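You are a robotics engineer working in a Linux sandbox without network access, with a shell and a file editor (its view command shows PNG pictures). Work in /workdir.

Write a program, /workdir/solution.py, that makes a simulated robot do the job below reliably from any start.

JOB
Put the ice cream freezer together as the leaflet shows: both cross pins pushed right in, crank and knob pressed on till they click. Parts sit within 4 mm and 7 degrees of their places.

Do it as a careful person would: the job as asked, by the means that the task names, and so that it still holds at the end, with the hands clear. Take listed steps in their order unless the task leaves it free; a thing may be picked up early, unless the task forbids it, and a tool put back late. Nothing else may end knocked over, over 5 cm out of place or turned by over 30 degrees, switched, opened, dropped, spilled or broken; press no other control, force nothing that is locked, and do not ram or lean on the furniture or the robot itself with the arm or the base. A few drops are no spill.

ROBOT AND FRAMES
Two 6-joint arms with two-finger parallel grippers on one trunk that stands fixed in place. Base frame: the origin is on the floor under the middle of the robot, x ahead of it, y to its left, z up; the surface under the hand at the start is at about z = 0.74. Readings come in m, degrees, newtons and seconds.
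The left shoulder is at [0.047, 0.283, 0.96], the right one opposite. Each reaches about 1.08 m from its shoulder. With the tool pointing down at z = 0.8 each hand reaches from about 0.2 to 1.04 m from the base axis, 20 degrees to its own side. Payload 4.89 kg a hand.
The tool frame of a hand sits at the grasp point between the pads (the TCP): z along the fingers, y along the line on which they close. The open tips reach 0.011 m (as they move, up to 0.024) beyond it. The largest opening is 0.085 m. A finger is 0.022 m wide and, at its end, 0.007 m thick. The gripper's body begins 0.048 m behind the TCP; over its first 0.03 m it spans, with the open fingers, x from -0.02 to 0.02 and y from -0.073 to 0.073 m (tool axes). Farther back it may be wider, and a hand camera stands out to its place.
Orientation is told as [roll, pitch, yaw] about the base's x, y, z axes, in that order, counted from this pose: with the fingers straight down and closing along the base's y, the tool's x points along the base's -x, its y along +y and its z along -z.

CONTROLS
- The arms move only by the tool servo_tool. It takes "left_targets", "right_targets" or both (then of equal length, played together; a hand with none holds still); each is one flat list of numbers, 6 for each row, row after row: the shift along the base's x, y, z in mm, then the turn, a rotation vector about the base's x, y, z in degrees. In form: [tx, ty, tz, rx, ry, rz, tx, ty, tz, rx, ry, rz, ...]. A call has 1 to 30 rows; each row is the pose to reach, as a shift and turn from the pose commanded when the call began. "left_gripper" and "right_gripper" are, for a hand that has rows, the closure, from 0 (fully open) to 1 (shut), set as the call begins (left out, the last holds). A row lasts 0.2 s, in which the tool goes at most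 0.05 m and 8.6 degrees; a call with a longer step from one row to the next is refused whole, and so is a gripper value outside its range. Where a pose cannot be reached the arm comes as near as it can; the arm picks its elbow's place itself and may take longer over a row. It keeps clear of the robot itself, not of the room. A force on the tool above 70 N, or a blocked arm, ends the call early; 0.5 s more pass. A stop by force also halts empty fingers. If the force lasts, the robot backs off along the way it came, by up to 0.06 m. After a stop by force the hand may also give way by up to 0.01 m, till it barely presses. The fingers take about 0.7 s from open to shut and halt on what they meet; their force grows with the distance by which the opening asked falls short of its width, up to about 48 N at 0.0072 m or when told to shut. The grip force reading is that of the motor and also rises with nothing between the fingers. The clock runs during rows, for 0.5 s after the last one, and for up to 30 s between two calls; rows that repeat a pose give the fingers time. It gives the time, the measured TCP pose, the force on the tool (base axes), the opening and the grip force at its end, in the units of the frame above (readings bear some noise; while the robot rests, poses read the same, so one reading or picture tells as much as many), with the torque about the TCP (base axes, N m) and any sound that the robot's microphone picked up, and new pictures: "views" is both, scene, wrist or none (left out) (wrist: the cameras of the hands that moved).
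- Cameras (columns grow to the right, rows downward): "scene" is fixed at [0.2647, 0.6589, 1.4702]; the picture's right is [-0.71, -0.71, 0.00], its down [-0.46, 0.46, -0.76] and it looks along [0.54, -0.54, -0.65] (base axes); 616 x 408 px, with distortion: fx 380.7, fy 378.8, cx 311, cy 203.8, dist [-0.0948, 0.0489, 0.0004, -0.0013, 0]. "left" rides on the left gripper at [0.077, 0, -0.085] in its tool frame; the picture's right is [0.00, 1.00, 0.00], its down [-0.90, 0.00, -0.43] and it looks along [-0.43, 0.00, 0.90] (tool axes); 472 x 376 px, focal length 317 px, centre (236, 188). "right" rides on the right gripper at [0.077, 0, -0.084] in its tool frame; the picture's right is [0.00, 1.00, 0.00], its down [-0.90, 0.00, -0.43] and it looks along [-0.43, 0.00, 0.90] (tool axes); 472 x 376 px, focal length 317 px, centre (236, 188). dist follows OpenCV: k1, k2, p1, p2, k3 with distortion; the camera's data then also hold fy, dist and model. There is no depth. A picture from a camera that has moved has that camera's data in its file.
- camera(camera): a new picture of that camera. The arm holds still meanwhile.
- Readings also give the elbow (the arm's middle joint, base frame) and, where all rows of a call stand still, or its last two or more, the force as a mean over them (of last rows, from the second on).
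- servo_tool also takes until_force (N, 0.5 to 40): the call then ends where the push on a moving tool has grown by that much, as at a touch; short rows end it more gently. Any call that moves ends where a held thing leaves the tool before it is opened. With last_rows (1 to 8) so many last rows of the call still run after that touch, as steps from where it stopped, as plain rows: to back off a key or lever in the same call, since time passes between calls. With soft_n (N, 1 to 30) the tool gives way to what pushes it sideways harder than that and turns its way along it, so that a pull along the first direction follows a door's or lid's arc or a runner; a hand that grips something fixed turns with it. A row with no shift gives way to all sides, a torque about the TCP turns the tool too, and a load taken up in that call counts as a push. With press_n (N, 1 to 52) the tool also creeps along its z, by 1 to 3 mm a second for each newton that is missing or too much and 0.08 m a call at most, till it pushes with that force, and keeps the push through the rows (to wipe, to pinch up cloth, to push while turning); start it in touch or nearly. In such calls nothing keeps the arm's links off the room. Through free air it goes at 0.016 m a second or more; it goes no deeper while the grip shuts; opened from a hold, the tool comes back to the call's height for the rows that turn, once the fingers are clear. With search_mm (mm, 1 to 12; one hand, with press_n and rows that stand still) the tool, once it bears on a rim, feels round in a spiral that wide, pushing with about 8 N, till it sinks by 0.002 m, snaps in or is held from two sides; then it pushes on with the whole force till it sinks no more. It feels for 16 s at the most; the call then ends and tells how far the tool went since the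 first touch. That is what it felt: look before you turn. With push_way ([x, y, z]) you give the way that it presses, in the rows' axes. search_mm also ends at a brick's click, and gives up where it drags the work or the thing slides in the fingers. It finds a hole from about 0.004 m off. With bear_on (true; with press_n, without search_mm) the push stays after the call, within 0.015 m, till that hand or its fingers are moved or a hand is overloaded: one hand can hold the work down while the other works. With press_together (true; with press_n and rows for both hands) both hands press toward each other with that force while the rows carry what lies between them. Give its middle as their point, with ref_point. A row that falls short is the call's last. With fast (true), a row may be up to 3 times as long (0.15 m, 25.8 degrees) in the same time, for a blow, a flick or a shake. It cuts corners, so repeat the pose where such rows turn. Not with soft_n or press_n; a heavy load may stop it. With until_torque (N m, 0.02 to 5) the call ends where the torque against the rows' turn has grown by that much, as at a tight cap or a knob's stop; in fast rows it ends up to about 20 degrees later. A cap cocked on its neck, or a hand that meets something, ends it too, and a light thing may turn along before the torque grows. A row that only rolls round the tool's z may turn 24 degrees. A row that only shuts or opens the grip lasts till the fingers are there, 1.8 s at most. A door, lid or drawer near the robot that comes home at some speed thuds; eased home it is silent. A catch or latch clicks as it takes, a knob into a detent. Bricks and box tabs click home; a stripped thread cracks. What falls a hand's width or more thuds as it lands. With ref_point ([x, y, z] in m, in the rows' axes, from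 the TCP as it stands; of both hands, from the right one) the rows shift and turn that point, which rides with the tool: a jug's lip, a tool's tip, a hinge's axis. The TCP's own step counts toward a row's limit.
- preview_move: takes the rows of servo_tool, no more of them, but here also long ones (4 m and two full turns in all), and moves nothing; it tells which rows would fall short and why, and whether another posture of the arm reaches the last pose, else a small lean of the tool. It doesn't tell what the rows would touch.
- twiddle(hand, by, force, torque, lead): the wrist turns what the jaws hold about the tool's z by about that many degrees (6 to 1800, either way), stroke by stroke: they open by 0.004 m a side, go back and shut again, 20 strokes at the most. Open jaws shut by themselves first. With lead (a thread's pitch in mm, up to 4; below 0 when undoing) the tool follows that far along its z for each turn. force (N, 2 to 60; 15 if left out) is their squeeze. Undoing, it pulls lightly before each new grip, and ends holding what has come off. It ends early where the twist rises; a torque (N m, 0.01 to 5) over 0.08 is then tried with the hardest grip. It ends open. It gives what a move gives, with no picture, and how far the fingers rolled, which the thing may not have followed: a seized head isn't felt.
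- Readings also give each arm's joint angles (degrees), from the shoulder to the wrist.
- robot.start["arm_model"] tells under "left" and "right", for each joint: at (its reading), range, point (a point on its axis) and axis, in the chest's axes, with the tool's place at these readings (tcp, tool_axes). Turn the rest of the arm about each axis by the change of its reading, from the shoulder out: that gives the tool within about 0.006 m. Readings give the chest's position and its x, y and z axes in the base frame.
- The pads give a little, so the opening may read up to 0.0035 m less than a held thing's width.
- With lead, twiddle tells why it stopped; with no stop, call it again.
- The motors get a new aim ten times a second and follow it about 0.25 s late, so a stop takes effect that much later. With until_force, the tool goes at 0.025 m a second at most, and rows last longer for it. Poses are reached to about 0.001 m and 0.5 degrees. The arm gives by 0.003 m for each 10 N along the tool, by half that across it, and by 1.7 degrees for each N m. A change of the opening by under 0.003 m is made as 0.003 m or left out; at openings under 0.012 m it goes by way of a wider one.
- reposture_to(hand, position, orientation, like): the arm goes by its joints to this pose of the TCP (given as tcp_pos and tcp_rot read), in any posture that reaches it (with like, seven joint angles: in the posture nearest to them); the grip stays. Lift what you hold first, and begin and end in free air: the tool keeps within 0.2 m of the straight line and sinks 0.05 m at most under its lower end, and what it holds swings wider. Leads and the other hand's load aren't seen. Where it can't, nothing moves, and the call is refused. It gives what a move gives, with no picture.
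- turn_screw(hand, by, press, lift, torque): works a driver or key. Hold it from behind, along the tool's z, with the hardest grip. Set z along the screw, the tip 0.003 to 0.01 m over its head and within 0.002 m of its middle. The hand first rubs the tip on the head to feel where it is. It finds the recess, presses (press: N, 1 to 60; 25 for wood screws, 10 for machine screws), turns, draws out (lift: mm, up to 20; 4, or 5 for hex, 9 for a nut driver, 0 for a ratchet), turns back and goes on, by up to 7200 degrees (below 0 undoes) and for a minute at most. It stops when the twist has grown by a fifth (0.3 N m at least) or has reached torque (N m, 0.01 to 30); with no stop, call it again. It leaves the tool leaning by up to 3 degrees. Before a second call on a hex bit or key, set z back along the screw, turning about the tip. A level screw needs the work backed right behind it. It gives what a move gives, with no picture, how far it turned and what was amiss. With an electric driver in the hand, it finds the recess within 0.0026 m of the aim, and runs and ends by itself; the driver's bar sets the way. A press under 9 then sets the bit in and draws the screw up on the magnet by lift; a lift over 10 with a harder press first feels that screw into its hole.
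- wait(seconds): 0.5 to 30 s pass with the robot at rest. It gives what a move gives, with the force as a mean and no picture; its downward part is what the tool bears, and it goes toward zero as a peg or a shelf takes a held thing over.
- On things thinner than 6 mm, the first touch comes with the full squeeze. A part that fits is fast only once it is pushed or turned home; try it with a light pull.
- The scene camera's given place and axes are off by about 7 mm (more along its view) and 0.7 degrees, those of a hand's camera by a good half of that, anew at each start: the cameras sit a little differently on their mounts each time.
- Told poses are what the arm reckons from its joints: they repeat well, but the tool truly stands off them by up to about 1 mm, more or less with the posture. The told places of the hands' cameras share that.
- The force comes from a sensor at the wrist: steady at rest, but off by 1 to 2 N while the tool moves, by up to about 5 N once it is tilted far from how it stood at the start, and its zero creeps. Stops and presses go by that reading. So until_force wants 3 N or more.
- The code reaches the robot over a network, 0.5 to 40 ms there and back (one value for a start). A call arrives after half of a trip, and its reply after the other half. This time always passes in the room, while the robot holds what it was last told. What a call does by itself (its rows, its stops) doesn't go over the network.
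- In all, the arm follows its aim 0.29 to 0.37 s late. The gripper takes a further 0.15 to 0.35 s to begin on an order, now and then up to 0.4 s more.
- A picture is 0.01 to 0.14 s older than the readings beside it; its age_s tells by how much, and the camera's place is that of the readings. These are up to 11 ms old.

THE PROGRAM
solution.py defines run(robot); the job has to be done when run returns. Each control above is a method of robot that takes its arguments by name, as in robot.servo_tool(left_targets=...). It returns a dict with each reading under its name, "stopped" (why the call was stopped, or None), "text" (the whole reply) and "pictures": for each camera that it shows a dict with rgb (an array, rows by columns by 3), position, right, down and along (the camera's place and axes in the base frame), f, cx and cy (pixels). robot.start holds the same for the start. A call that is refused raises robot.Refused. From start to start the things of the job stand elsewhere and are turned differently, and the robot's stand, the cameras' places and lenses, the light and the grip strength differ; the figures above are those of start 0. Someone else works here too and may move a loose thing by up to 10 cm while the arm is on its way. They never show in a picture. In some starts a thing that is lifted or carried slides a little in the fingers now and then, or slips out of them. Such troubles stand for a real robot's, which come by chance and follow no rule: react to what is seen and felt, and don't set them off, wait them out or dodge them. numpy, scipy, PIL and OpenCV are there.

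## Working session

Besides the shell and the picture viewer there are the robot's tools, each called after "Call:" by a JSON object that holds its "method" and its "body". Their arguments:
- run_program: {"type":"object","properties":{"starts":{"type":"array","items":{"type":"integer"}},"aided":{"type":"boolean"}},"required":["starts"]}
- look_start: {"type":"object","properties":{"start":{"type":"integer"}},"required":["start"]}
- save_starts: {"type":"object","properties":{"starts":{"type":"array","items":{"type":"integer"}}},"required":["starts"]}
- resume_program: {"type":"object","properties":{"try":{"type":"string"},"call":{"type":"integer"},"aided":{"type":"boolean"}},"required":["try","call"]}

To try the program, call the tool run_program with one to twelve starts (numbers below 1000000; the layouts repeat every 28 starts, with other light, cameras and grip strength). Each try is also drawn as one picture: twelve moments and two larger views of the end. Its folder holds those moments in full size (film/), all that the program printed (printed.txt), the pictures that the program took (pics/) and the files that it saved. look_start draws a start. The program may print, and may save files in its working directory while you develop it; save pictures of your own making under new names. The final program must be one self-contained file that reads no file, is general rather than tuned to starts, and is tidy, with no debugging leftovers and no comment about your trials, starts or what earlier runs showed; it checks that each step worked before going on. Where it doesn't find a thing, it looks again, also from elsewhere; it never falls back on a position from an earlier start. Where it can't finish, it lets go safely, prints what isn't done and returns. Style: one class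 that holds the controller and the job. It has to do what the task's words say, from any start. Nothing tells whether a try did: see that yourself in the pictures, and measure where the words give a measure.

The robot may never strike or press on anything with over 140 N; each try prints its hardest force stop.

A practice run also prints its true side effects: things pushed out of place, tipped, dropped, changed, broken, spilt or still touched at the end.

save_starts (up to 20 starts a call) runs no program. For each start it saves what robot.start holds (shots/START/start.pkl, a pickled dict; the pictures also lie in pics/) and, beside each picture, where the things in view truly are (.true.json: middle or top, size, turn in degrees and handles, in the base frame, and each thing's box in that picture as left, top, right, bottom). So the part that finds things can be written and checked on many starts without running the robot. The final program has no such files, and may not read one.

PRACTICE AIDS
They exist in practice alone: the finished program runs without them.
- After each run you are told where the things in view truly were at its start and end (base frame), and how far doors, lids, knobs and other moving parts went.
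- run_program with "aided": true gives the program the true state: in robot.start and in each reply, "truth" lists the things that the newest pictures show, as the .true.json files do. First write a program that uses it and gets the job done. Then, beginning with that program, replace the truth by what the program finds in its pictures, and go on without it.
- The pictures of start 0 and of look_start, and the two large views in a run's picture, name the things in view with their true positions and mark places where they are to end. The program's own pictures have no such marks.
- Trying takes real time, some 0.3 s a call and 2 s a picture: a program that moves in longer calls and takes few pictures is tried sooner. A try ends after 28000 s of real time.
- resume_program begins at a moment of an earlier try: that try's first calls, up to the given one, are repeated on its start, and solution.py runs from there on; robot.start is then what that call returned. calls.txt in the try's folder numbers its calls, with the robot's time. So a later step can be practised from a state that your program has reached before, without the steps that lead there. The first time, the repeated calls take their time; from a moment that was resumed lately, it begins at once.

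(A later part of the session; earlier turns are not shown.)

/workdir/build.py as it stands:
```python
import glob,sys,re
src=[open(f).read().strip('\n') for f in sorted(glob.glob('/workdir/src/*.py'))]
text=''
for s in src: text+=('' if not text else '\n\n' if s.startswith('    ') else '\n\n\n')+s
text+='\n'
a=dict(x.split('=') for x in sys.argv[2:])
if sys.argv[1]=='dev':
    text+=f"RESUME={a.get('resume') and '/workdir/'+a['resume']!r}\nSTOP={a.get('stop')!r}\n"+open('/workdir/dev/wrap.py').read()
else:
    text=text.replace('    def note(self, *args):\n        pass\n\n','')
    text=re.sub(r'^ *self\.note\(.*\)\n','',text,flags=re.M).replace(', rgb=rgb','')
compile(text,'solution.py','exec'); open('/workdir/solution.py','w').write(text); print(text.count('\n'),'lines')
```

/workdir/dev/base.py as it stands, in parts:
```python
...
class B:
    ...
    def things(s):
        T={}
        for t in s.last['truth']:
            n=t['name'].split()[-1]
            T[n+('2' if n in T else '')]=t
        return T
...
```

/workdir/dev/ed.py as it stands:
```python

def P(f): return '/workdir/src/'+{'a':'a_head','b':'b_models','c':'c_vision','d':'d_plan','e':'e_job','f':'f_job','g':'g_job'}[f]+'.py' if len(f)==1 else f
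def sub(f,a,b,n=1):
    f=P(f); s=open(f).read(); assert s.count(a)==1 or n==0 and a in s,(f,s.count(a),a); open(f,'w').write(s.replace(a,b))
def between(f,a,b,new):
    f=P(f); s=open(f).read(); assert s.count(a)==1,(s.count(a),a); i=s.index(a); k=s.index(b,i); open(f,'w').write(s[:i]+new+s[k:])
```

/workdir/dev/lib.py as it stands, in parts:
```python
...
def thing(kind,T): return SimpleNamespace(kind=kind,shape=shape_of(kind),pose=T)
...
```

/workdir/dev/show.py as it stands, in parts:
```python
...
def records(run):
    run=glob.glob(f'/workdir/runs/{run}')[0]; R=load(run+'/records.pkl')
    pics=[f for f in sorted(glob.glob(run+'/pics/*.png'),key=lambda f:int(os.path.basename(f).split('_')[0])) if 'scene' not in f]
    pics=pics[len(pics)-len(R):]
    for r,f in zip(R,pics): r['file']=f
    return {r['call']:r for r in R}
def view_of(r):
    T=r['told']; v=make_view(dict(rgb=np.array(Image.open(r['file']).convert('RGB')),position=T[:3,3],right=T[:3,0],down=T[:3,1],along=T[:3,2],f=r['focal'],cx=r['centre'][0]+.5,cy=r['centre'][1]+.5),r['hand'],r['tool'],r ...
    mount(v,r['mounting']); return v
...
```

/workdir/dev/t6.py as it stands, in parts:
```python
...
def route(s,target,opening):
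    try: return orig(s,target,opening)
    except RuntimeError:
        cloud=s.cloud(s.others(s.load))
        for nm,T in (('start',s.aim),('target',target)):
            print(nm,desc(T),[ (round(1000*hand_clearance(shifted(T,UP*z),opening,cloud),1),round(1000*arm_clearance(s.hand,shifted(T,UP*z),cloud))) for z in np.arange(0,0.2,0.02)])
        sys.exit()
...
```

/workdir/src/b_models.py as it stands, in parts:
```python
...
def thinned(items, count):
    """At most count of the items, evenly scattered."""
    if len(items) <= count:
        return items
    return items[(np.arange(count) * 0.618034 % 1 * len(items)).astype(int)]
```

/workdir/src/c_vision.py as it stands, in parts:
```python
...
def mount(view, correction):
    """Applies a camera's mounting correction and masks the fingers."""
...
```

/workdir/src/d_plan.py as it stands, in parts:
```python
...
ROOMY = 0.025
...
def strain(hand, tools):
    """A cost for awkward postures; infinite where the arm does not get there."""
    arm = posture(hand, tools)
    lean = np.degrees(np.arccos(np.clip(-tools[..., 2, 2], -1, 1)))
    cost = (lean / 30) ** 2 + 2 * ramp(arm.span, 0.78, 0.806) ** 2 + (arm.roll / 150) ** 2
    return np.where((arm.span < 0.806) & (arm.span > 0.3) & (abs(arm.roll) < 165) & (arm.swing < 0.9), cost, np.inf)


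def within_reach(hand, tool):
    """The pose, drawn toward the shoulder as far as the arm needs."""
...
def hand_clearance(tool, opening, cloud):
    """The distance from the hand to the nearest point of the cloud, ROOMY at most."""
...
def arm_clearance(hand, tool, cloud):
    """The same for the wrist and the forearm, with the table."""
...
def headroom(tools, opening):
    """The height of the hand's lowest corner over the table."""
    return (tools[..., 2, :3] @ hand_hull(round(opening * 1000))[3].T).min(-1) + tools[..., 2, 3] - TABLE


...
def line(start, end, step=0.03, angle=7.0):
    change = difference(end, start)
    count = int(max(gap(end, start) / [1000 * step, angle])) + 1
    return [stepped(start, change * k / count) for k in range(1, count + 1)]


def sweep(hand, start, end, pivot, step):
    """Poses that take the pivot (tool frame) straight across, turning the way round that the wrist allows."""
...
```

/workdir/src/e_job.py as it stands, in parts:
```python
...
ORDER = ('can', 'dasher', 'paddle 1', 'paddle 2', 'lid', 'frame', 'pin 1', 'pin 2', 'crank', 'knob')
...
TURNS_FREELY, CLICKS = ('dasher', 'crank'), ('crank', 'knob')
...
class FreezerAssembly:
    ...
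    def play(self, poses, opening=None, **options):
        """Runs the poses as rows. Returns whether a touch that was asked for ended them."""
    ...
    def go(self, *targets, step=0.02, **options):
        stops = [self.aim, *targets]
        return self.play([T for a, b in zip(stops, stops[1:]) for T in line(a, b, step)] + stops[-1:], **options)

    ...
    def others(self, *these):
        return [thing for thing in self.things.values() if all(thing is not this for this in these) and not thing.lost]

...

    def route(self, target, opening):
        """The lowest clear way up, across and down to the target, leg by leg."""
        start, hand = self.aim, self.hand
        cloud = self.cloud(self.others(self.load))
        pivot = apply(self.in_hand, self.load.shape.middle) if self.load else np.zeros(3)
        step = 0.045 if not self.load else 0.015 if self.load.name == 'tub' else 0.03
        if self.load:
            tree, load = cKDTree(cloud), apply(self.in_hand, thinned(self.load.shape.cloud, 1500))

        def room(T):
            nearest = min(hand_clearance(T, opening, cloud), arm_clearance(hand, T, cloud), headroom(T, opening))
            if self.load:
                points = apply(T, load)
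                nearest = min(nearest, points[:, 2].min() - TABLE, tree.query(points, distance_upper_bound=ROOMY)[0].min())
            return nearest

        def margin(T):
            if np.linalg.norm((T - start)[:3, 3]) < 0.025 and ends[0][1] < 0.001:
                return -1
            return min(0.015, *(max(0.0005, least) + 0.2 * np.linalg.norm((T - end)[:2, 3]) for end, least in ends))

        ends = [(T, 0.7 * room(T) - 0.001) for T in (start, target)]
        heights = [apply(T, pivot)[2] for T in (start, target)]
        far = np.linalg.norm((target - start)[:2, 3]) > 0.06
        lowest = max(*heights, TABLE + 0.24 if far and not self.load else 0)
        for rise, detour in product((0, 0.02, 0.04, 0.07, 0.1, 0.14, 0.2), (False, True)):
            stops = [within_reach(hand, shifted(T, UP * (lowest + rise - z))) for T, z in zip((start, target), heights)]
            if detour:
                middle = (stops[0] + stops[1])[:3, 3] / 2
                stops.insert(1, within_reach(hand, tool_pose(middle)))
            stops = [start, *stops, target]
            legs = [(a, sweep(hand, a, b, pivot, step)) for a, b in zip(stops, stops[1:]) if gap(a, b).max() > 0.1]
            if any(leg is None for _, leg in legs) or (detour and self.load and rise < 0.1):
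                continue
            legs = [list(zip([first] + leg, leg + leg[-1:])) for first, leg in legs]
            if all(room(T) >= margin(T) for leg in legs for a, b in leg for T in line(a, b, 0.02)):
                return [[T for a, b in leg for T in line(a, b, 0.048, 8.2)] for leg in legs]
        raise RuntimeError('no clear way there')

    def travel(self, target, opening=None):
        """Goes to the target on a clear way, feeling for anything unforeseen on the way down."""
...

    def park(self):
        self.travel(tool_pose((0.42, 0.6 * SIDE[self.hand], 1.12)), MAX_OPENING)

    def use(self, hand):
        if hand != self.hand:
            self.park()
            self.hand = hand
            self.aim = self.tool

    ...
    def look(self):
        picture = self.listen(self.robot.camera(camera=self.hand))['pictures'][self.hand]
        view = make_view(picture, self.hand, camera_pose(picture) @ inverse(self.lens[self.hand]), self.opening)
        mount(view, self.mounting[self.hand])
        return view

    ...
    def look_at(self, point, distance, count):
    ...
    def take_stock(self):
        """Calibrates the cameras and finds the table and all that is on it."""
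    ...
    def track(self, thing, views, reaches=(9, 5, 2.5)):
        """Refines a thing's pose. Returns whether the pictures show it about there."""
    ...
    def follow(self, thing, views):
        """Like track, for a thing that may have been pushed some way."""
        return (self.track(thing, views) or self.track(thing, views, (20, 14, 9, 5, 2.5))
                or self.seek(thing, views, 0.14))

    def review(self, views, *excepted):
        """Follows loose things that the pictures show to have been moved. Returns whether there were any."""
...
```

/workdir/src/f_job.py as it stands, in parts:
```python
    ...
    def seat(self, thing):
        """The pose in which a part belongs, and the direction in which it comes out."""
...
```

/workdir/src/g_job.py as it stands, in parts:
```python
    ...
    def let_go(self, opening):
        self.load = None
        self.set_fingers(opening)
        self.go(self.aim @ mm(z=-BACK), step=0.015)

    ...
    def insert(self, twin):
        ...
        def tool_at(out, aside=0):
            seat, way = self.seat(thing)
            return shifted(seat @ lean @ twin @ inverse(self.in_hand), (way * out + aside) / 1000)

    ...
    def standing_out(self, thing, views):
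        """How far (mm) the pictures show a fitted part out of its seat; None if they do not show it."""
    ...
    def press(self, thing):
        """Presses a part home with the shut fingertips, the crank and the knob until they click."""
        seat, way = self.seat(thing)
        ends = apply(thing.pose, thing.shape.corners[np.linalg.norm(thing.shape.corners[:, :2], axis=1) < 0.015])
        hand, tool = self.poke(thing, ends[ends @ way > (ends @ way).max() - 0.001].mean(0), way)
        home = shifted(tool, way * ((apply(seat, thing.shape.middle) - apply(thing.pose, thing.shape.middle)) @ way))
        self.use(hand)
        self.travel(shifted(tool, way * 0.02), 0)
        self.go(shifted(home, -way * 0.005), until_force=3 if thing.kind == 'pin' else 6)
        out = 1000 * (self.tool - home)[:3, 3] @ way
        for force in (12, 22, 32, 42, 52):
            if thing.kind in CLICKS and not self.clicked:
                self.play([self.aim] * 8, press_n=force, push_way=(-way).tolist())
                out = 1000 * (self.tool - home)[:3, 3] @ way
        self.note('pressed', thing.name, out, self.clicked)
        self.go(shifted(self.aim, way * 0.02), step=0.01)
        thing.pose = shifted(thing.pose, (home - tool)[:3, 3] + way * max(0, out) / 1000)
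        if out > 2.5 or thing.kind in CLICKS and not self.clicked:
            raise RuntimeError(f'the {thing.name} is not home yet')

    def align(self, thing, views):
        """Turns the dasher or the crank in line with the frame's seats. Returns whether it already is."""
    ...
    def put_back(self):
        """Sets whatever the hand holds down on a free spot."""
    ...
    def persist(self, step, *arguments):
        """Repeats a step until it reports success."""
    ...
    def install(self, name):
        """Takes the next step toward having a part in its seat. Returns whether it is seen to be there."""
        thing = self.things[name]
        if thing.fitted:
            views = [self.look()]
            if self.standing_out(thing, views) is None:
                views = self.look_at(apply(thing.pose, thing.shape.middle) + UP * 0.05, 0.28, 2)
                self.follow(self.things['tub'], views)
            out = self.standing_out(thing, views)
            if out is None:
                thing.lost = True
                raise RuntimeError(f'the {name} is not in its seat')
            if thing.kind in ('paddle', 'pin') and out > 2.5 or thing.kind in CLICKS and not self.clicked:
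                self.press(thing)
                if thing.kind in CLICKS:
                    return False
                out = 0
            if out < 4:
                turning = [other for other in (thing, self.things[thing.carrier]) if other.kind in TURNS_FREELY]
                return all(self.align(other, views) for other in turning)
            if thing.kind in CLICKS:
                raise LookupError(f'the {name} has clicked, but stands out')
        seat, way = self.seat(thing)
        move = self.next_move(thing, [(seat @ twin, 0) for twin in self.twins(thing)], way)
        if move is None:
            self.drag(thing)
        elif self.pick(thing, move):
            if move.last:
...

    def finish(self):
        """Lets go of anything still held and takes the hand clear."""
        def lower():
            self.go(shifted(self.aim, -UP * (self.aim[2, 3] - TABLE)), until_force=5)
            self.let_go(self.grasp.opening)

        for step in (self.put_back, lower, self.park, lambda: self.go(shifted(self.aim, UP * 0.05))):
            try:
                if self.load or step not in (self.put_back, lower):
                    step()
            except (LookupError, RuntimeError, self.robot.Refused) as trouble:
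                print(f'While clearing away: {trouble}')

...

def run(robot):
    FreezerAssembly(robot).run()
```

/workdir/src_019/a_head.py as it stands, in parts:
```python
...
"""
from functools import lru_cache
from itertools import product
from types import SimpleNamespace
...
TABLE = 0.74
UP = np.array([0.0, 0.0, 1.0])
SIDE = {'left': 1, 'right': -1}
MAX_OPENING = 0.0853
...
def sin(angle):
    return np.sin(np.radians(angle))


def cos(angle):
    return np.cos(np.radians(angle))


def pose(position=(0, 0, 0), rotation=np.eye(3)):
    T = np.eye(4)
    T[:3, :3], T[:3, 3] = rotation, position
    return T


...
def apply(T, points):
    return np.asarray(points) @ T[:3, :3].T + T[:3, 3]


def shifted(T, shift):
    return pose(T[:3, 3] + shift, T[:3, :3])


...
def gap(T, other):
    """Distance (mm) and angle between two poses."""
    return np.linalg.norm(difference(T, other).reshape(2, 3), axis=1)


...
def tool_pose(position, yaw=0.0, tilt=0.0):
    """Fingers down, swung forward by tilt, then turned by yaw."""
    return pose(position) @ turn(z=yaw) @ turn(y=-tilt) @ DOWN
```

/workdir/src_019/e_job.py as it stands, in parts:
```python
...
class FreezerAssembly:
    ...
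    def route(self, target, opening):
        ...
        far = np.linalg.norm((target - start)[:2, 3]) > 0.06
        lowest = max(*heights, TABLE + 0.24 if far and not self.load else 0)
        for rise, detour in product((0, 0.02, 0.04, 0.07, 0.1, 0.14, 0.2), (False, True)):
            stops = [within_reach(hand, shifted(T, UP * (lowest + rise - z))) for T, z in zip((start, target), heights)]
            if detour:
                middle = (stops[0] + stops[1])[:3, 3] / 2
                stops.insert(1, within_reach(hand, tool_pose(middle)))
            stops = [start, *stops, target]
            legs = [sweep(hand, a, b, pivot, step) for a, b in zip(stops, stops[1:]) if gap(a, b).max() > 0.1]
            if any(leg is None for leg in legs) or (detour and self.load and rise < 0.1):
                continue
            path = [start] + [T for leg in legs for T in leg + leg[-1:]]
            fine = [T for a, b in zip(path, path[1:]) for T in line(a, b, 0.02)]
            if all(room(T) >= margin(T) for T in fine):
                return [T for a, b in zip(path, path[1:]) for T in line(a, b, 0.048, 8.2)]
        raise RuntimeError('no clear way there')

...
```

```bash
cd /workdir/dev; cp -r ../src ../src_023; cat > e1.py <<'EOF'
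from ed import *
between('e','    def route(self, target, opening):','    def park(self):','''    def route(self, target, opening):
        """The lowest clear way to the target: the poses up and across, and those of the way down."""
        start, hand = self.aim, self.hand
        cloud = self.cloud(self.others(self.load))
        pivot = apply(self.in_hand, self.load.shape.middle) if self.load else np.zeros(3)
        step = 0.045 if not self.load else 0.015 if self.load.name == 'tub' else 0.03
        if self.load:
            tree, load = cKDTree(cloud), apply(self.in_hand, thinned(self.load.shape.cloud, 1500))

        def room(T):
            nearest = min(hand_clearance(T, opening, cloud), arm_clearance(hand, T, cloud), headroom(T, opening))
            if self.load:
                points = apply(T, load)
                nearest = min(nearest, points[:, 2].min() - TABLE, tree.query(points, distance_upper_bound=ROOMY)[0].min())
            return nearest

        def margin(T):
            if np.linalg.norm((T - start)[:3, 3]) < 0.025 and ends[0][1] < 0.001:
                return -1
            return min(0.015, *(np.clip(least, 0.0005, 0.005) + 0.2 * np.linalg.norm((T - end)[:2, 3]) for end, least in ends))

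        def clear(*stops):
            return all(room(T) >= margin(T) for a, b in zip(stops, stops[1:]) for T in line(a, b, 0.02))

        def climb(end, height):
            """Stops from an end up to the height: straight, or first drawing aside from what overhangs it."""
            for size, angle in [(0, 0), *product((0.015, 0.04), range(0, 360, 45))]:
                foot = shifted(end, size * np.array([cos(angle), sin(angle), 0.5]))
                stops = [end, foot, within_reach(hand, shifted(foot, UP * max(0, height - apply(foot, pivot)[2])))]
                if (size == 0 or np.isfinite(strain(hand, foot))) and clear(*stops):
                    return stops
            return None

        def swept(stops):
            legs = [sweep(hand, a, b, pivot, step) for a, b in zip(stops, stops[1:]) if gap(a, b).max() > 0.1]
            poses = None if None in legs else sum(legs, stops[:1])
            return poses and [T for a, b in zip(poses, poses[1:]) for T in line(a, b, 0.048, 8.2)]

        ends = [(T, 0.7 * room(T) - 0.001) for T in (start, target)]
        far = np.linalg.norm((target - start)[:2, 3]) > 0.06
        lowest = max(apply(start, pivot)[2], apply(target, pivot)[2], TABLE + 0.24 if far and not self.load else 0)
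        for rise, detour in product((0, 0.02, 0.04, 0.07, 0.1, 0.14, 0.2), (False, True)):
            up, down = climb(start, lowest + rise), climb(target, lowest + rise)
            if up is None or down is None or (detour and self.load and rise < 0.1):
                continue
            middle = [within_reach(hand, tool_pose((up[-1] + down[-1])[:3, 3] / 2))] * detour
            across, down = swept(up + middle + down[-1:]), swept(down[::-1])
            if across is not None and down is not None and clear(start, *across):
                return across, down
        raise RuntimeError('no clear way there')

    def travel(self, target, opening=None):
        """Goes to the target on a clear way, feeling for anything unforeseen on the way down."""
        across, down = self.route(target, max(self.opening, opening or 0))
        top = across[-1] if across else self.aim
        if top[2, 3] < target[2, 3] + 0.01 or target[2, 3] > TABLE + 0.3:
            across, down = across + down + [target], []
        self.play(across, opening)
        if self.play(down, opening, until_force=12):
            self.go(top)
            self.review([self.look()])
            raise RuntimeError('something was in the way')

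''')
sub('e','''            legs = [sweep(hand, a, b, pivot, step) for a, b in zip(stops, stops[1:]) if gap(a, b).max() > 0.1]
            poses = None if None in legs else sum(legs, stops[:1])
            return poses and [T for a, b in zip(poses, poses[1:]) for T in line(a, b, 0.048, 8.2)]
''','''            legs = [sweep(hand, a, b, pivot, step) for a, b in zip(stops, stops[1:]) if gap(a, b).max() > 0.1]
            if not all(legs):
                return None
            poses = sum(legs, stops[:1])
            return [T for a, b in zip(poses, poses[1:]) for T in line(a, b, 0.048, 8.2)]
''')
sub('g','''        if out > 2.5 or thing.kind in CLICKS and not self.clicked:
            raise RuntimeError(f'the {thing.name} is not home yet')
''','''        if out > 2.5 or thing.kind in CLICKS and not self.clicked and self.setbacks < 2:
            raise RuntimeError(f'the {thing.name} is not home yet')
        if thing.kind in CLICKS and not self.clicked:
            print(f'The {thing.name} goes no deeper, but no click was heard.')
''')
between('g','            views = [self.look()]\n            if self.standing_out','        seat, way = self.seat(thing)\n        move = self.next_move','''            views = [self.look()]
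            out = self.standing_out(thing, views)
            if out is None:
                views = self.look_at(apply(thing.pose, thing.shape.middle) + UP * 0.05, 0.28, 2)
                self.follow(self.things['tub'], views)
                out = self.standing_out(thing, views)
            if out is None:
                thing.lost = True
                raise RuntimeError(f'the {name} is not in its seat')
            if thing.kind in CLICKS and not self.clicked or thing.kind in ('paddle', 'pin') and out > 2.5:
                self.press(thing)
                views, out = [self.look()], 0
            if out < 6 or thing.kind in CLICKS:
                turning = [other for other in (thing, self.things[thing.carrier]) if other.kind in TURNS_FREELY]
                return all(self.align(other, views) for other in turning)
''')
between('g','    def finish(self):','\n\ndef run(robot)','''    def inspect(self):
        """Steps back to look at the finished freezer. Returns whether the pins are still right in."""
        tub = self.things['tub']
        self.use('left')
        self.travel(tool_pose(tub.pose[:3, 3] + [-0.24, 0, 0.32], 0, 20), MAX_OPENING)
        views = [self.look()]
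        self.track(tub, views)
        proud = [pin for pin in self.things.values() if pin.kind == 'pin' and (self.standing_out(pin, views) or 0) > 5]
        for pin in proud:
            self.press(pin)
        return not proud

    def give_up(self):
        """Lets go of anything still held and takes the hand clear."""
        troubles = LookupError, RuntimeError, self.robot.Refused
        with suppress(*troubles):
            if self.load:
                self.put_back()
        with suppress(*troubles):
            if self.load:
                self.go(shifted(self.aim, -UP * (self.aim[2, 3] - TABLE)), until_force=5)
                self.let_go(self.grasp.opening)
        with suppress(*troubles):
            self.go(within_reach(self.hand, shifted(self.aim, UP * 0.05)), until_force=12)
            self.park()

    def run(self):
        to_do = list(ORDER)
        try:
            self.take_stock()
            self.persist(self.place_tub)
            while to_do:
                self.persist(self.install, to_do[0])
                to_do.pop(0)
            self.persist(self.inspect)
            print('The freezer is put together.')
        except (LookupError, RuntimeError, self.robot.Refused) as trouble:
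            print(f'Stopped ({trouble}). Not done: {", ".join(to_do) or "the last check"}.')
            self.give_up()
''')
sub('a','from functools import lru_cache\n','from contextlib import suppress\nfrom functools import lru_cache\n')
EOF
python e1.py; tail -8 ../src/g_job.py; seq 0 27 | OMP_NUM_THREADS=1 xargs -P 2 -n 1 python t5.py | grep -v "put together" | cut -c1-260
```

```text
            print('The freezer is put together.')
        except (LookupError, RuntimeError, self.robot.Refused) as trouble:
            print(f'Stopped ({trouble}). Not done: {", ".join(to_do) or "the last check"}.')
            self.give_up()


def run(robot):
    FreezerAssembly(robot).run()
0 8s rows 1347 site[0.73 0.08]['dasher'] site[0.73 0.08] site[0.73 0.08] can[l0 -0.3] lid[l0 -0.2] crank[r2 16.0] crank[r1 10.3]
1 9s rows 1158 site[0.71 0.05] site[0.71 0.05] lid[l0 -0.2] crank[r2 15.7] crank[r1 10.2]
2 5s rows 1062 site[0.73 0.04]['can'] site[0.73 0.04] tub[l0 -0.0] site[0.73 0.04] can[l0 -0.3] lid[l0 -0.2]
3 10s rows 1222 site[0.75 0.06]['dasher'] site[0.75 0.06] tub[l0 -0.1] site[0.75 0.06] can[l0 -0.3] dasher[l0 -0.2] crank[r2 17.2] crank[r1 10.5]
4 7s rows 1181 site[0.75 0.07] site[0.75 0.07] lid[l0 -0.2] crank[r2 16.9] crank[r1 11.1]
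5 6s rows 1066 site[0.75 0.01] tub[r0 -0.2] site[0.75 0.01] can[r0 -0.1] lid[l0 -0.2]
6 6s rows 1086 site[0.73 0.05] site[0.73 0.05] can[l0 -0.3] lid[l0 -0.2] crank[r1 15.1]
7 7s rows 1284 site[ 0.72 -0.06]['can', 'pin 1'] site[ 0.72 -0.06]['pin 1'] site[ 0.72 -0.06] site[ 0.72 -0.06] dasher[l0 -0.1] lid[l0 -0.2] crank[r1 13.4]
8 7s rows 1224 site[0.72 0.04]['pin 1'] site[0.72 0.04] tub[r0 -0.1] site[0.72 0.04] dasher[l0 -0.2] lid[l0 -0.2] crank[r1 11.1] knob[r1 9.1]
9 7s rows 1141 site[0.72 0.  ]['pin 1', 'pin 2'] site[0.72 0.  ]['pin 2'] site[0.72 0.  ] tub[r0 -0.1] site[0.72 0.  ] dasher[l0 -0.2] lid[l0 -0.2]
10 8s rows 1161 site[0.73 0.11] site[0.73 0.11] lid[l0 -0.2] crank[r1 11.1]
11 9s rows 1275 site[0.75 0.11]['can', 'pin 1'] site[0.75 0.11]['pin 1'] site[0.75 0.11] site[0.75 0.11] lid[l0 -0.2] crank[r1 13.5] knob[r0 -0.0]
12 10s rows 1427 site[ 0.72 -0.04]['can', 'dasher', 'pin 1'] site[ 0.72 -0.04]['dasher', 'pin 1'] site[ 0.72 -0.04]['pin 1'] site[ 0.72 -0.04] tub[l1 5.7] site[ 0.72 -0.04] tub[l0 -0.0] site[ 0.72 -0.04] can[l0 -0.3] lid[l0 -0.2] crank[r1 11.2]
13 7s rows 1158 site[ 0.7  -0.02]['can', 'pin 1'] site[ 0.7  -0.02]['pin 1'] site[ 0.7  -0.02] tub[l0 -0.1] site[ 0.7  -0.02] can[l0 -0.3] dasher[l0 -0.3] lid[l0 -0.2]
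15 6s rows 1114 site[0.76 0.08]['can'] site[0.76 0.08] tub[l0 -0.2] site[0.76 0.08] can[l0 -0.3] lid[l0 -0.2] crank[r1 13.6] knob[r0 -0.2]
14 10s rows 1174 site[0.77 0.06] site[0.77 0.06] can[r0 -0.1] pin 1[r1 9.5] crank[r1 11.3]
16 6s rows 1116 site[0.73 0.04] tub[r0 -0.1] site[0.73 0.04] can[r0 -0.0] lid[l0 -0.2] crank[r2 17.3] crank[r1 11.0]
17 11s rows 1191 site[0.72 0.11] site[0.72 0.11] dasher[l0 -0.1] pin 1[r1 6.0] crank[r1 10.7]
18 6s rows 1106 site[0.72 0.03]['can'] site[0.72 0.03] site[0.72 0.03] can[l0 -0.3] dasher[l0 -0.2] lid[l0 -0.2] crank[r1 10.8]
20 6s rows 1138 site[0.76 0.01]['pin 1'] site[0.76 0.01] tub[r0 -0.1] site[0.76 0.01] can[r0 -0.1] lid[l0 -0.2] crank[r1 10.9]
19 8s rows 1147 site[0.73 0.1 ]['can', 'lid'] site[0.73 0.1 ]['lid'] site[0.73 0.1 ] tub[l0 -0.1] site[0.73 0.1 ] can[l0 -0.3]
21 7s rows 1175 site[0.75 0.07] tub[r0 -0.2] site[0.75 0.07] lid[l0 -0.2] crank[r2 16.6] crank[r1 10.7]
22 6s rows 1012 site[0.75 0.02] tub[r0 -0.1] site[0.75 0.02] can[r0 -0.2]
23 8s rows 1188 site[ 0.72 -0.02]['pin 1'] site[ 0.72 -0.02] tub[r0 -0.2] site[ 0.72 -0.02] can[r0 -0.0] lid[l0 -0.2] crank[r2 16.2] crank[r1 10.6]
24 10s rows 1145 site[0.75 0.05] tub[r0 -0.1] site[0.75 0.05] lid[l0 -0.2] crank[r2 16.0] crank[r1 10.4]
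25 8s rows 1178 site[0.73 0.  ]['dasher'] site[0.73 0.  ] tub[l0 -0.2] site[0.73 0.  ] can[l1 11.3] can[l0 -0.1] dasher[l0 -0.2] lid[l0 -0.2] crank[r1 11.5]
26 8s rows 1128 site[0.75 0.05]['can'] site[0.75 0.05] tub[l0 -0.0] site[0.75 0.05] can[l0 -0.3] lid[l0 -0.2] crank[r1 10.8]
27 6s rows 1172 site[0.72 0.01]['can'] site[0.72 0.01] tub[l0 -0.1] site[0.72 0.01] can[l0 -0.3] dasher[l0 -0.3] lid[l0 -0.2] crank[r1 13.7]
```

```bash
cd /workdir; python build.py dev; cat > dev/sum.sh <<'EOF'
#!/bin/bash
# short summary of run folders: troubles, retried inserts, poor seat checks
for d in "$@"; do echo "== $d"; grep -E "!!!!|seek|DRAG" $d/log.txt | cut -c1-120; awk '/ insert /{v=$NF; lim=($3=="paddle")?62:($3=="crank"||$3=="knob")?8:($3=="pin")?3:4; if(v>=lim)print}' $d/log.txt; grep -E " seated " $d/log.txt | awk '{for(i=1;i<=NF;i++) if($i=="|"){ if($(i-3)<0.5||$(i-1)>4||$(i-2)<0.15) print; break}}' | cut -c1-100; grep -E " align " $d/log.txt | awk '{if($4>3.5||$4<-3.5)print}'; grep -E " pressed (pin|paddle)" $d/log.txt; done
EOF
chmod +x dev/sum.sh
```

```text
1835 lines
```

Call:
{"method": "run_program", "body": {"starts": [31,33,34,35,36,37,38,39,40,41,42,43], "aided": true}}

```text
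start 31: the simulator could not run this start; take another

start 33: the program ran to its end; ended at 621 s after 302 calls; force stops 0; side effects: none; picture: runs/024_start33/film.png
truly, at the start (base frame, m): ice cream freezer tub middle [0.76, -0.005, 0.828], turned -128.0 degrees; cream can middle [0.727, 0.202, 0.798], turned 116.0 degrees; freezer dasher middle [0.959, 0.203, 0.831], turned 70.0 degrees; beech paddle middle [0.898, 0.334, 0.804], turned -102.0 degrees; beech paddle middle [0.953, 0.322, 0.804], turned -102.0 degrees; can lid middle [0.734, 0.429, 0.756], turned -33.0 degrees; crank frame middle [0.912, -0.316, 0.752], turned 102.0 degrees; cross pin middle [0.658, -0.186, 0.748], turned 122.0 degrees; cross pin middle [0.754, -0.261, 0.748], turned -109.0 degrees; freezer crank middle [0.833, -0.204, 0.756], turned -93.0 degrees; crank knob middle [0.761, -0.356, 0.753], turned 153.0 degrees
truly, at the end (base frame, m): ice cream freezer tub middle [0.752, 0.01, 0.828], turned -90.0 degrees; cream can middle [0.752, 0.01, 0.812], turned 113.0 degrees; can lid middle [0.752, 0.01, 0.878], turned -97.0 degrees; crank frame middle [0.752, 0.01, 0.91], turned -90.0 degrees; cross pin middle [0.74, 0.098, 0.906], turned -90.0 degrees; cross pin middle [0.74, -0.078, 0.906], turned -90.0 degrees; freezer crank middle [0.753, -0.022, 0.939], turned -89.0 degrees; crank knob middle [0.754, -0.056, 0.954], turned -165.0 degrees
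Trying again: the fingers missed the lid
The freezer is put together.
calls 302 pics 107 t 620 cpu 131

start 34: the simulator could not run this start; take another

start 35: the simulator could not run this start; take another

start 36: the simulator could not run this start; take another

start 37: the simulator could not run this start; take another

start 38: the simulator could not run this start; take another

start 39: the simulator could not run this start; take another

start 40: the simulator could not run this start; take another

start 41: the simulator could not run this start; take another

start 42: the simulator could not run this start; take another

start 43: the simulator could not run this start; take another
```

```bash
cd /workdir; ls runs | tail -15; ls runs/024_start33; df -h /workdir /tmp | cat; free -m; du -sh runs; dev/sum.sh runs/024_start33; grep -n -B8 -A3 "missed the lid" runs/024_start33/log.txt | cut -c1-150
```

```text
023_start1
023_start2
023_start4
024_start31
024_start33
024_start34
024_start35
024_start36
024_start37
024_start38
024_start39
024_start40
024_start41
024_start42
024_start43
calls.txt
film
film.png
log.txt
pics
printed.txt
records.pkl
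solution.py
state_109.pkl
state_130.pkl
state_168.pkl
state_192.pkl
state_215.pkl
state_238.pkl
state_24.pkl
state_272.pkl
state_299.pkl
state_44.pkl
state_66.pkl
state_88.pkl
Filesystem      Size  Used Avail Use% Mounted on
/dev/vda        252G  2.5G   79G   3% /
/dev/vda        252G  2.5G   79G   3% /
               total        used        free      shared  buff/cache   available
Mem:            3984         358        3623          13         225        3626
Swap:              0           0           0
988M	runs
== runs/024_start33
140 !!!! RuntimeError('the fingers missed the lid')
146 seek lid 0.84 <659 446 739 lean0 yaw-180>
256 insert crank 14.66
175-   [135] l3 u12 g0.40 p 734.0 429.3 841.6 r -0 0 18 F -0 0 0 w52.1  
176-136 track lid 0.85 1.00 [0.2 0.0 -0.4 -0.1 0.2 1.9] | err [0.2 0.2 -0.7] y-33 t0 z740
177-136 track lid 0.88 2.01 [-0.0 -0.0 -0.1 -0.0 0.1 0.1] | err [0.2 0.2 -0.8] y-33 t0 z740
178-   [137] l6 u5 p 734.7 429.2 780.9 r -0 0 19 F 0 0 0 w52.1  
179-   [138] l4 g1.00 p 734.7 429.2 781.0 r -0 0 19 F 0 0 0 w0.0  
180-138 closed 0.00 29.60
181-   [139] l4 g0.40 p 734.7 429.2 781.0 r -0 0 19 F 0 0 0 w52.1  
182-   [140] l6  p 734.6 429.1 840.9 r -0 0 19 F -0 1 -0 w52.1  
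183:140 !!!! RuntimeError('the fingers missed the lid')
184-140 plan lid 0 -0.12 left <734 429 781 lean0 yaw4> <752 10 903 lean0 yaw-30>
185-   [141] l7 g0.00 p 734.4 428.8 940.9 r -0 0 5 F 0 1 -0 w85.3  
186-142 track lid 0.02 1.01 [5.6 -1.2 0.7 0.1 -0.3 0.2] | err [76.2 -16.8 -0.8] y-37 t0 z740
```

```bash
cd /workdir; for s in 31 34 35 43; do echo $s; ls -la runs/024_start$s | tail -n +4 | head; done; grep -n -A22 "insert crank 14" runs/024_start33/log.txt | cut -c1-140 | head -5;  grep -n -B14 "insert crank 14" runs/024_start33/log.txt | cut -c1-140
```

```text
31
drwxr-xr-x  2 agent agent  4096 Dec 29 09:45 .link
-rw-r--r--  1 agent agent   939 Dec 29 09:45 log.txt
drwxr-xr-x  2 agent agent  4096 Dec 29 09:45 pics
-rw-r--r--  1 agent agent     0 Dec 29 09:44 printed.txt
-rw-r--r--  1 agent agent 95761 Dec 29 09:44 solution.py
34
drwxr-xr-x  2 agent agent  4096 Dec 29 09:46 .link
-rw-r--r--  1 agent agent   939 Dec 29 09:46 log.txt
drwxr-xr-x  2 agent agent  4096 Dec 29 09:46 pics
-rw-r--r--  1 agent agent     0 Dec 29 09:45 printed.txt
-rw-r--r--  1 agent agent 95761 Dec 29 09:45 solution.py
35
drwxr-xr-x  2 agent agent  4096 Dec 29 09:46 .link
-rw-r--r--  1 agent agent   934 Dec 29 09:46 log.txt
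drwxr-xr-x  2 agent agent  4096 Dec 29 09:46 pics
-rw-r--r--  1 agent agent     0 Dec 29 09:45 printed.txt
-rw-r--r--  1 agent agent 95761 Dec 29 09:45 solution.py
43
drwxr-xr-x  2 agent agent  4096 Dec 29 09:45 .link
-rw-r--r--  1 agent agent   937 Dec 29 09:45 log.txt
drwxr-xr-x  2 agent agent  4096 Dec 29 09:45 pics
-rw-r--r--  1 agent agent     0 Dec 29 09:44 printed.txt
-rw-r--r--  1 agent agent 95761 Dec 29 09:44 solution.py
339:256 insert crank 14.66
340-   [257] r3  p 751.5 9.3 980.5 r -0 0 90 F -0 -0 -2 w25.6  
341-258 load crank 0.63 | err [-2.0 0.1 -0.3] y-90 t1 z947
342-258 track tub 0.90 0.54 [0.1 -0.0 0.0 -0.0 -0.0 -0.1] | err [-0.9 -0.3 -0.5] y-90 t0 z740
343-258 track frame 0.62 0.53 [-0.0 0.0 -0.1 0.0 0.0 0.1] | err [-1.3 -0.5 0.5] y-90 t0 z898
325-247 gripped 0.63 [-0.5 0.3 0.2 0.5 0.3 0.5]
326-   [248] r5  p 834.4 -172.6 802.9 r 0 -0 87 F -0 -0 -2 w25.6  
327-249 load crank 0.64 | err [-1.2 -0.2 -0.5] y-93 t0 z770
328-   [250] r15  p 752.0 9.6 1002.5 r -0 0 90 F 0 -0 -1 w25.6  
329-251 load crank 0.62 | err [-1.5 -0.5 -0.0] y-90 t1 z969
330-251 track tub 0.93 0.52 [-0.7 -0.5 -0.1 -0.0 -0.0 0.1] | err [-0.9 -0.3 -0.3] y-90 t0 z740
331-251 track frame 0.49 0.49 [-0.1 0.2 -0.0 -0.0 -0.0 0.0] | err [-1.2 -0.5 0.8] y-90 t0 z898
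332-   [252] r4 u4 p 751.1 9.1 980.4 r -0 0 90 F -0 -0 -1 w25.6  
333-253 load crank 0.64 | err [-1.4 -0.9 -0.5] y-90 t1 z947
334-253 track tub 0.92 0.54 [-0.1 0.1 -0.2 0.0 -0.0 -0.0] | err [-1.0 -0.3 -0.5] y-90 t0 z740
335-253 track frame 0.62 0.53 [0.0 -0.1 -0.1 -0.0 -0.0 0.0] | err [-1.3 -0.6 0.5] y-90 t0 z898
336-   [254] r2 u4 p 751.0 9.1 980.3 r -0 0 90 F -0 -0 -1 w25.6  
337-   [255] r7 u4 s1 p 751.3 9.1 969.6 r -0 0 90 F -0 -0 -1 w25.6 TOUCH 
338-256 load crank 0.63 | err [-2.0 0.1 0.2] y-90 t1 z936
339:256 insert crank 14.66
```

View /workdir/runs/024_start33/film.png

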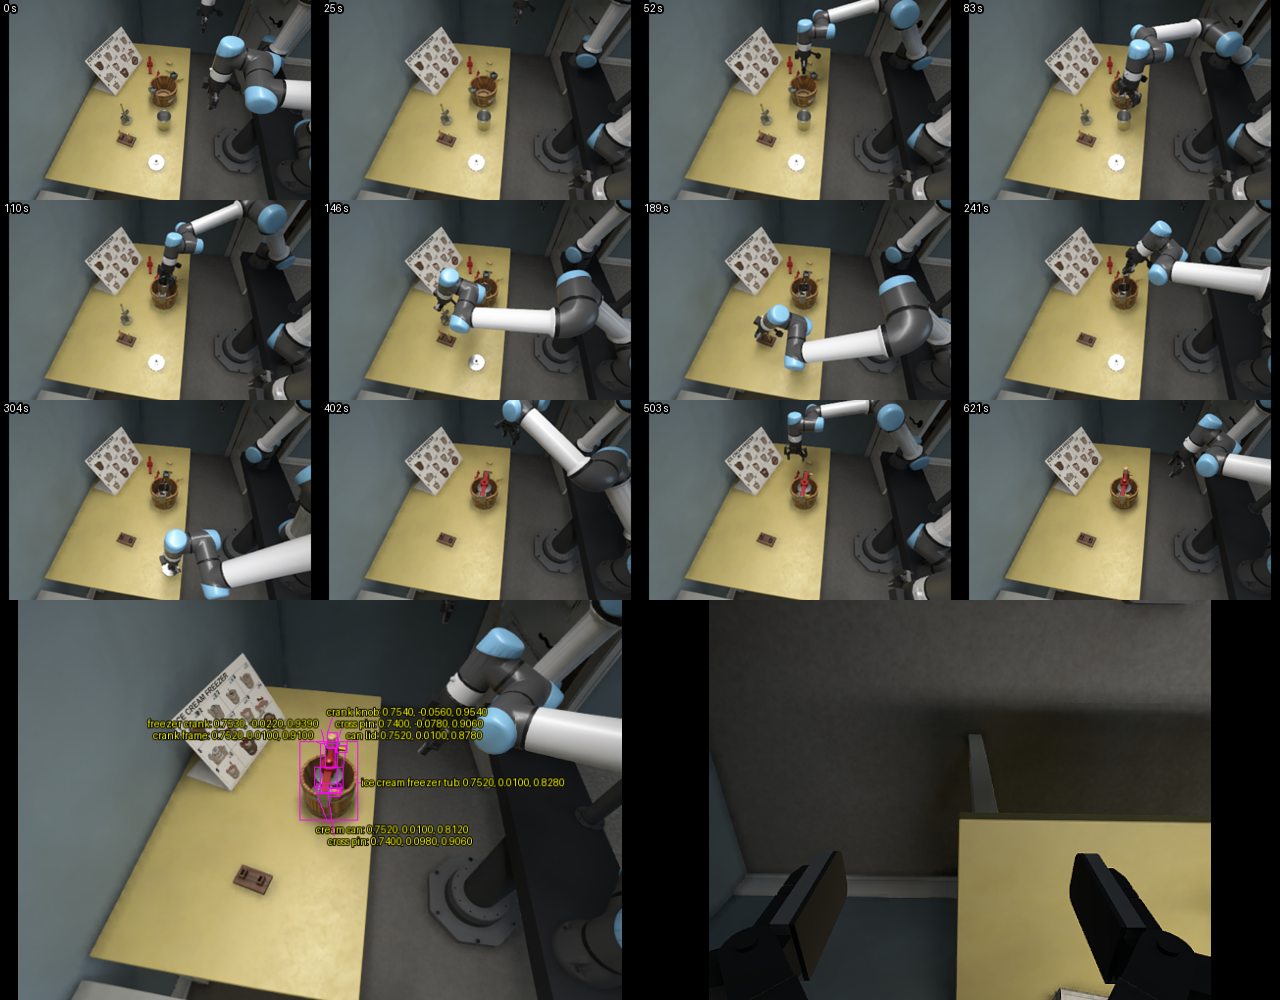

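```bash
cd /workdir; tail -3 runs/024_start34/log.txt; ls runs/024_start34/pics | wc -l; ls -la runs/024_start34/.link | head; dmesg 2>/dev/null | grep -i -E "oom|killed" | tail -5; cat /sys/fs/cgroup/memory.events 2>/dev/null; ps aux --sort=-rss | head -5 | cut -c1-160; grep -c . runs/024_start*/log.txt
```

```text
   [19] r7 g0.00 p 599.5 -80.0 1079.4 r -0 -10 -0 F -0 -1 0 w85.2  
   [21] r13 g0.00 p 760.2 -20.4 1049.8 r 0 0 -70 F -0 0 0 w85.2  
   [23] r22 g0.00 p 779.8 -450.3 1049.9 r -0 -0 75 F -0 1 0 w85.2  
26
total 212
drwxr-xr-x 2 agent agent 4096 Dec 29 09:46 .
drwxr-xr-x 4 agent agent 4096 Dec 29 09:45 ..
-rw-r--r-- 1 agent agent 4553 Jan  1  1970 answer0
-rw-r--r-- 1 agent agent 3228 Jan  1  1970 answer1
-rw-r--r-- 1 agent agent 1679 Jan  1  1970 answer10
-rw-r--r-- 1 agent agent 3377 Jan  1  1970 answer11
-rw-r--r-- 1 agent agent 1820 Jan  1  1970 answer12
-rw-r--r-- 1 agent agent 3220 Jan  1  1970 answer13
-rw-r--r-- 1 agent agent 3218 Jan  1  1970 answer14
USER       PID %CPU %MEM    VSZ   RSS TTY      STAT START   TIME COMMAND
root         1  0.3  0.3  66240 13584 ?        S<Ll 05:35   1:04 /process_api --firecracker-init --addr 0.0.0.0:2024 --max-ws-buffer-size 32768 --block-local-co
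agent    13894  0.0  0.1   7112  4236 ?        R    10:16   0:00 ps aux --sort=-rss
agent      435  0.0  0.0   6164  3676 ?        Ss   05:35   0:00 bash /dev/fd/3
runs/024_start31/log.txt:14
runs/024_start33/log.txt:404
runs/024_start34/log.txt:14
runs/024_start35/log.txt:14
runs/024_start36/log.txt:18
runs/024_start37/log.txt:14
runs/024_start38/log.txt:14
runs/024_start39/log.txt:14
runs/024_start40/log.txt:14
runs/024_start41/log.txt:14
runs/024_start42/log.txt:14
runs/024_start43/log.txt:14
```

```bash
cd /workdir/dev; cat lib.py; ls; ls ../runs/024_start33/pics | head -12; cat m.py | head -40
```

```text
import pickle,time,sys,glob,os
for _f in sorted(glob.glob('/workdir/src/[a-d]_*.py')): exec(compile(open(_f).read(),_f,'exec'))
from PIL import Image
np.set_printoptions(precision=3,suppress=True,linewidth=170)
def load(f): return pickle.load(open(f,'rb'))
def mkview(d):
    v=make_view(d['pic'],d['hand'],pose(*d['pose']),d.get('width',0.0853)); mount(v,np.eye(4)); return v
def truth(D):
    T={}
    for d in D:
        for t in d['truth']: T[t['name'].split()[-1],tuple(t['centre'])]=t
    return T
def truepose(kind,t):
    c=np.array(t['centre']); y=t['yaw']
    if kind=='pin': R=turn(z=y+180)@turn(x=90); return [shifted(R,np.r_[c[:2],0.7483]-R[:3,2]*0.009)]
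    if kind=='crank':
        if t['tilt']<5: R=turn(z=y); return [shifted(R,np.r_[(c-apply(R,[0.032,0,0]))[:2],0.74])]
        return [shifted(R,np.r_[(c-apply(R,[0.032,0,0.0165]))[:2],0.7527]) for R in (turn(z=y)@turn(y=1.5)@turn(x=a) for a in (90,-90))]
    if kind=='knob' and t['tilt']>5: return [None]
    if kind=='leaflet': R=turn(z=y); return [shifted(R,np.r_[(c-apply(R,[0,0.077,0]))[:2],0.74])]
    return [shifted(turn(z=y),np.r_[c[:2],0.754 if kind=='paddle' else 0.74])]
def overlay(view,things,sc=2,crop=None,gamma=1,draw=True):
    im=cv2.resize(np.uint8(255*(view.rgb/255)**gamma),None,fx=sc,fy=sc,interpolation=cv2.INTER_CUBIC); U=[]
    for t in things:
        e,o,s=samples(view,t.shape,t.pose,[q for q in things if q is not t]) if not getattr(t,'own',0) else in_sight(t.shape,apply(inverse(t.pose),view.camera[:3,3]))
        uv=project(view,apply(t.pose,t.shape.edge[e])); U.append(uv)
        for u,v in uv:
            if draw and abs(u)<2000 and abs(v)<2000: cv2.circle(im,(int(((u+.5)*sc-.5)*16),int(((v+.5)*sc-.5)*16)),10,(0,255,255),-1,cv2.LINE_AA,4)
    if crop:
        U=U[0]; c=np.clip((U.min(0)+U.max(0))/2 if len(U) else [236,188],np.array(crop)/2,np.array([472,376])-np.array(crop)/2); x,y=((c-np.array(crop)/2)*sc).astype(int)
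        im=im[y:y+int(crop[1]*sc),x:x+int(crop[0]*sc)]
    return im[::-1,::-1].copy()
def montage(ims,cols=2,out='/workdir/dev/v.png'):
    ims=[Image.open(f) if isinstance(f,str) else Image.fromarray(f) for f in ims]
    w,h=max(i.size[0] for i in ims),max(i.size[1] for i in ims)
    M=Image.new('RGB',(w*cols,h*((len(ims)+cols-1)//cols)))
    for i,im in enumerate(ims): M.paste(im,((i%cols)*w,(i//cols)*h))
    M.save(out)
def thing(kind,T): return SimpleNamespace(kind=kind,shape=shape_of(kind),pose=T)
def grid(x0,x1,y0,y1,s): return np.array(list(product(np.arange(x0,x1,s),np.arange(y0,y1,s))))
base.py
cal_0.pkl
cal_6.pkl
e1.py
e2.py
e3.py
ed.py
geo.py
hand.py
joint.pkl
joint.py
lib.py
m.py
m0.png
m1.png
m2.png
models.py
o1
o2
off.py
ov1.py
show.py
stock0.pkl
stock1.pkl
stock10.pkl
stock11.pkl
stock2.pkl
stock3.pkl
stock4.pkl
stock5.pkl
stock6.pkl
stock7.pkl
stock8.pkl
stock9.pkl
sum.sh
t1.py
t2.py
t3.py
t4.py
t5.py
t6.py
t7.py
tab.py
u.py
v.png
v2.png
wrap.py
000_left.json
000_left.png
000_right.json
000_right.png
000_scene.json
000_scene.png
003_left.json
003_left.png
007_left.json
007_left.png
010_left.json
010_left.png
# m.py run:call[r|b] ... [crop=name:size sc= cols=]
from show import *
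o=dict(x.split('=') for x in sys.argv[1:] if '=' in x); ims=[]
for a in [x for x in sys.argv[1:] if '=' not in x]:
    run,c,*cr=a.split(':'); R=records(run); mode='raw' if c.endswith('r') else 'before' if c.endswith('b') else 'after'
    r=R[int(c.rstrip('rb'))]; v=view_of(r); th=things_of(r,'after' if mode=='raw' else mode); crop=None; L=list(th.values())
    if cr or 'crop' in o:
        n,size=cr or o['crop'].split(':'); n=n.replace('_',' '); L.sort(key=lambda t:t.name!=n); crop=(int(size),int(size))
    ims.append(overlay(v,L,float(o.get('sc',1.2)),crop,float(o.get('gamma',0.8)),mode!='raw'))
montage(ims,min(len(ims),int(o.get('cols',3))))
```

```bash
cd /workdir/dev; cat show.py; cat > mem.py <<'EOF'
from lib import *
from show import *
import resource
exec(''.join(open(f).read() for f in sorted(glob.glob('/workdir/src/[e-z]_*.py'))))
def rss(): return resource.getrusage(resource.RUSAGE_SELF).ru_maxrss//1024
class R(FreezerAssembly):
    def __init__(s,run):
        s.R=records(run); s.things={}; s.mounting={h:np.eye(4) for h in SIDE}; s.hand='left'; s.load=None; s.k=0
    def use(s,h): pass
    def survey(s,st):
        V=[view_of(r) for r in list(s.R.values())[s.k:s.k+10]]; s.k+=10
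        for v in V: mount(v,np.eye(4))
        return V
    def discover(s,names,*a):
        for n in names: t=time.time(); super().discover([n],*a); print(n,rss(),f'{time.time()-t:.1f}',end='; ')
    def recalibrate(s,*a): t=time.time(); super().recalibrate(*a); print('cal',rss(),f'{time.time()-t:.1f}',end='; ')
if __name__=='__main__':
    print(rss()); j=R(sys.argv[1]); j.take_stock(); print(rss())
EOF
OMP_NUM_THREADS=1 python mem.py 024_start33
```

```text
# show.py RUN call [call...] [after|before|raw] [crop=NAME:size] [sc=2] [cols=2] : overlays
from lib import *
def records(run):
    run=glob.glob(f'/workdir/runs/{run}')[0]; R=load(run+'/records.pkl')
    pics=[f for f in sorted(glob.glob(run+'/pics/*.png'),key=lambda f:int(os.path.basename(f).split('_')[0])) if 'scene' not in f]
    pics=pics[len(pics)-len(R):]
    for r,f in zip(R,pics): r['file']=f
    return {r['call']:r for r in R}
def view_of(r):
    T=r['told']; v=make_view(dict(rgb=np.array(Image.open(r['file']).convert('RGB')),position=T[:3,3],right=T[:3,0],down=T[:3,1],along=T[:3,2],f=r['focal'],cx=r['centre'][0]+.5,cy=r['centre'][1]+.5),r['hand'],r['tool'],r['opening'])
    mount(v,r['mounting']); return v
def things_of(r,when='after'):
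    out={}
    for n,(T,f,l,*_) in r[when].items():
        if not l: out[n]=thing(n.split()[0],T); out[n].name=n; out[n].fitted=f
    return out
if __name__=='__main__':
    R=records(sys.argv[1]); o=dict(x.split('=') for x in sys.argv[2:] if '=' in x); ims=[]
    for c in [x for x in sys.argv[2:] if '=' not in x]:
        mode='raw' if c.endswith('r') else 'before' if c.endswith('b') else 'after'
        r=R[int(c.rstrip('rb'))]; v=view_of(r); th=things_of(r,'after' if mode=='raw' else mode); crop=None; L=list(th.values())
        if 'crop' in o:
            n,size=o['crop'].replace('_',' ').split(':'); L.sort(key=lambda t:t.name!=n); crop=(int(size),int(size))
        ims.append(overlay(v,L,float(o.get('sc',1.4)),crop,float(o.get('gamma',0.8)),mode!='raw'))
    montage(ims,min(len(ims),int(o.get('cols',2))))
84
cal 327 0.1; tub 346 12.8; leaflet 348 16.7; can 360 1.4; lid 360 1.0; frame 360 1.7; holder 360 1.1; dasher 360 7.6; cal 360 2.2; crank 360 2.9; pin 1 360 0.7; pin 2 360 0.5; knob 360 1.1; cal 360 2.5; 360
```

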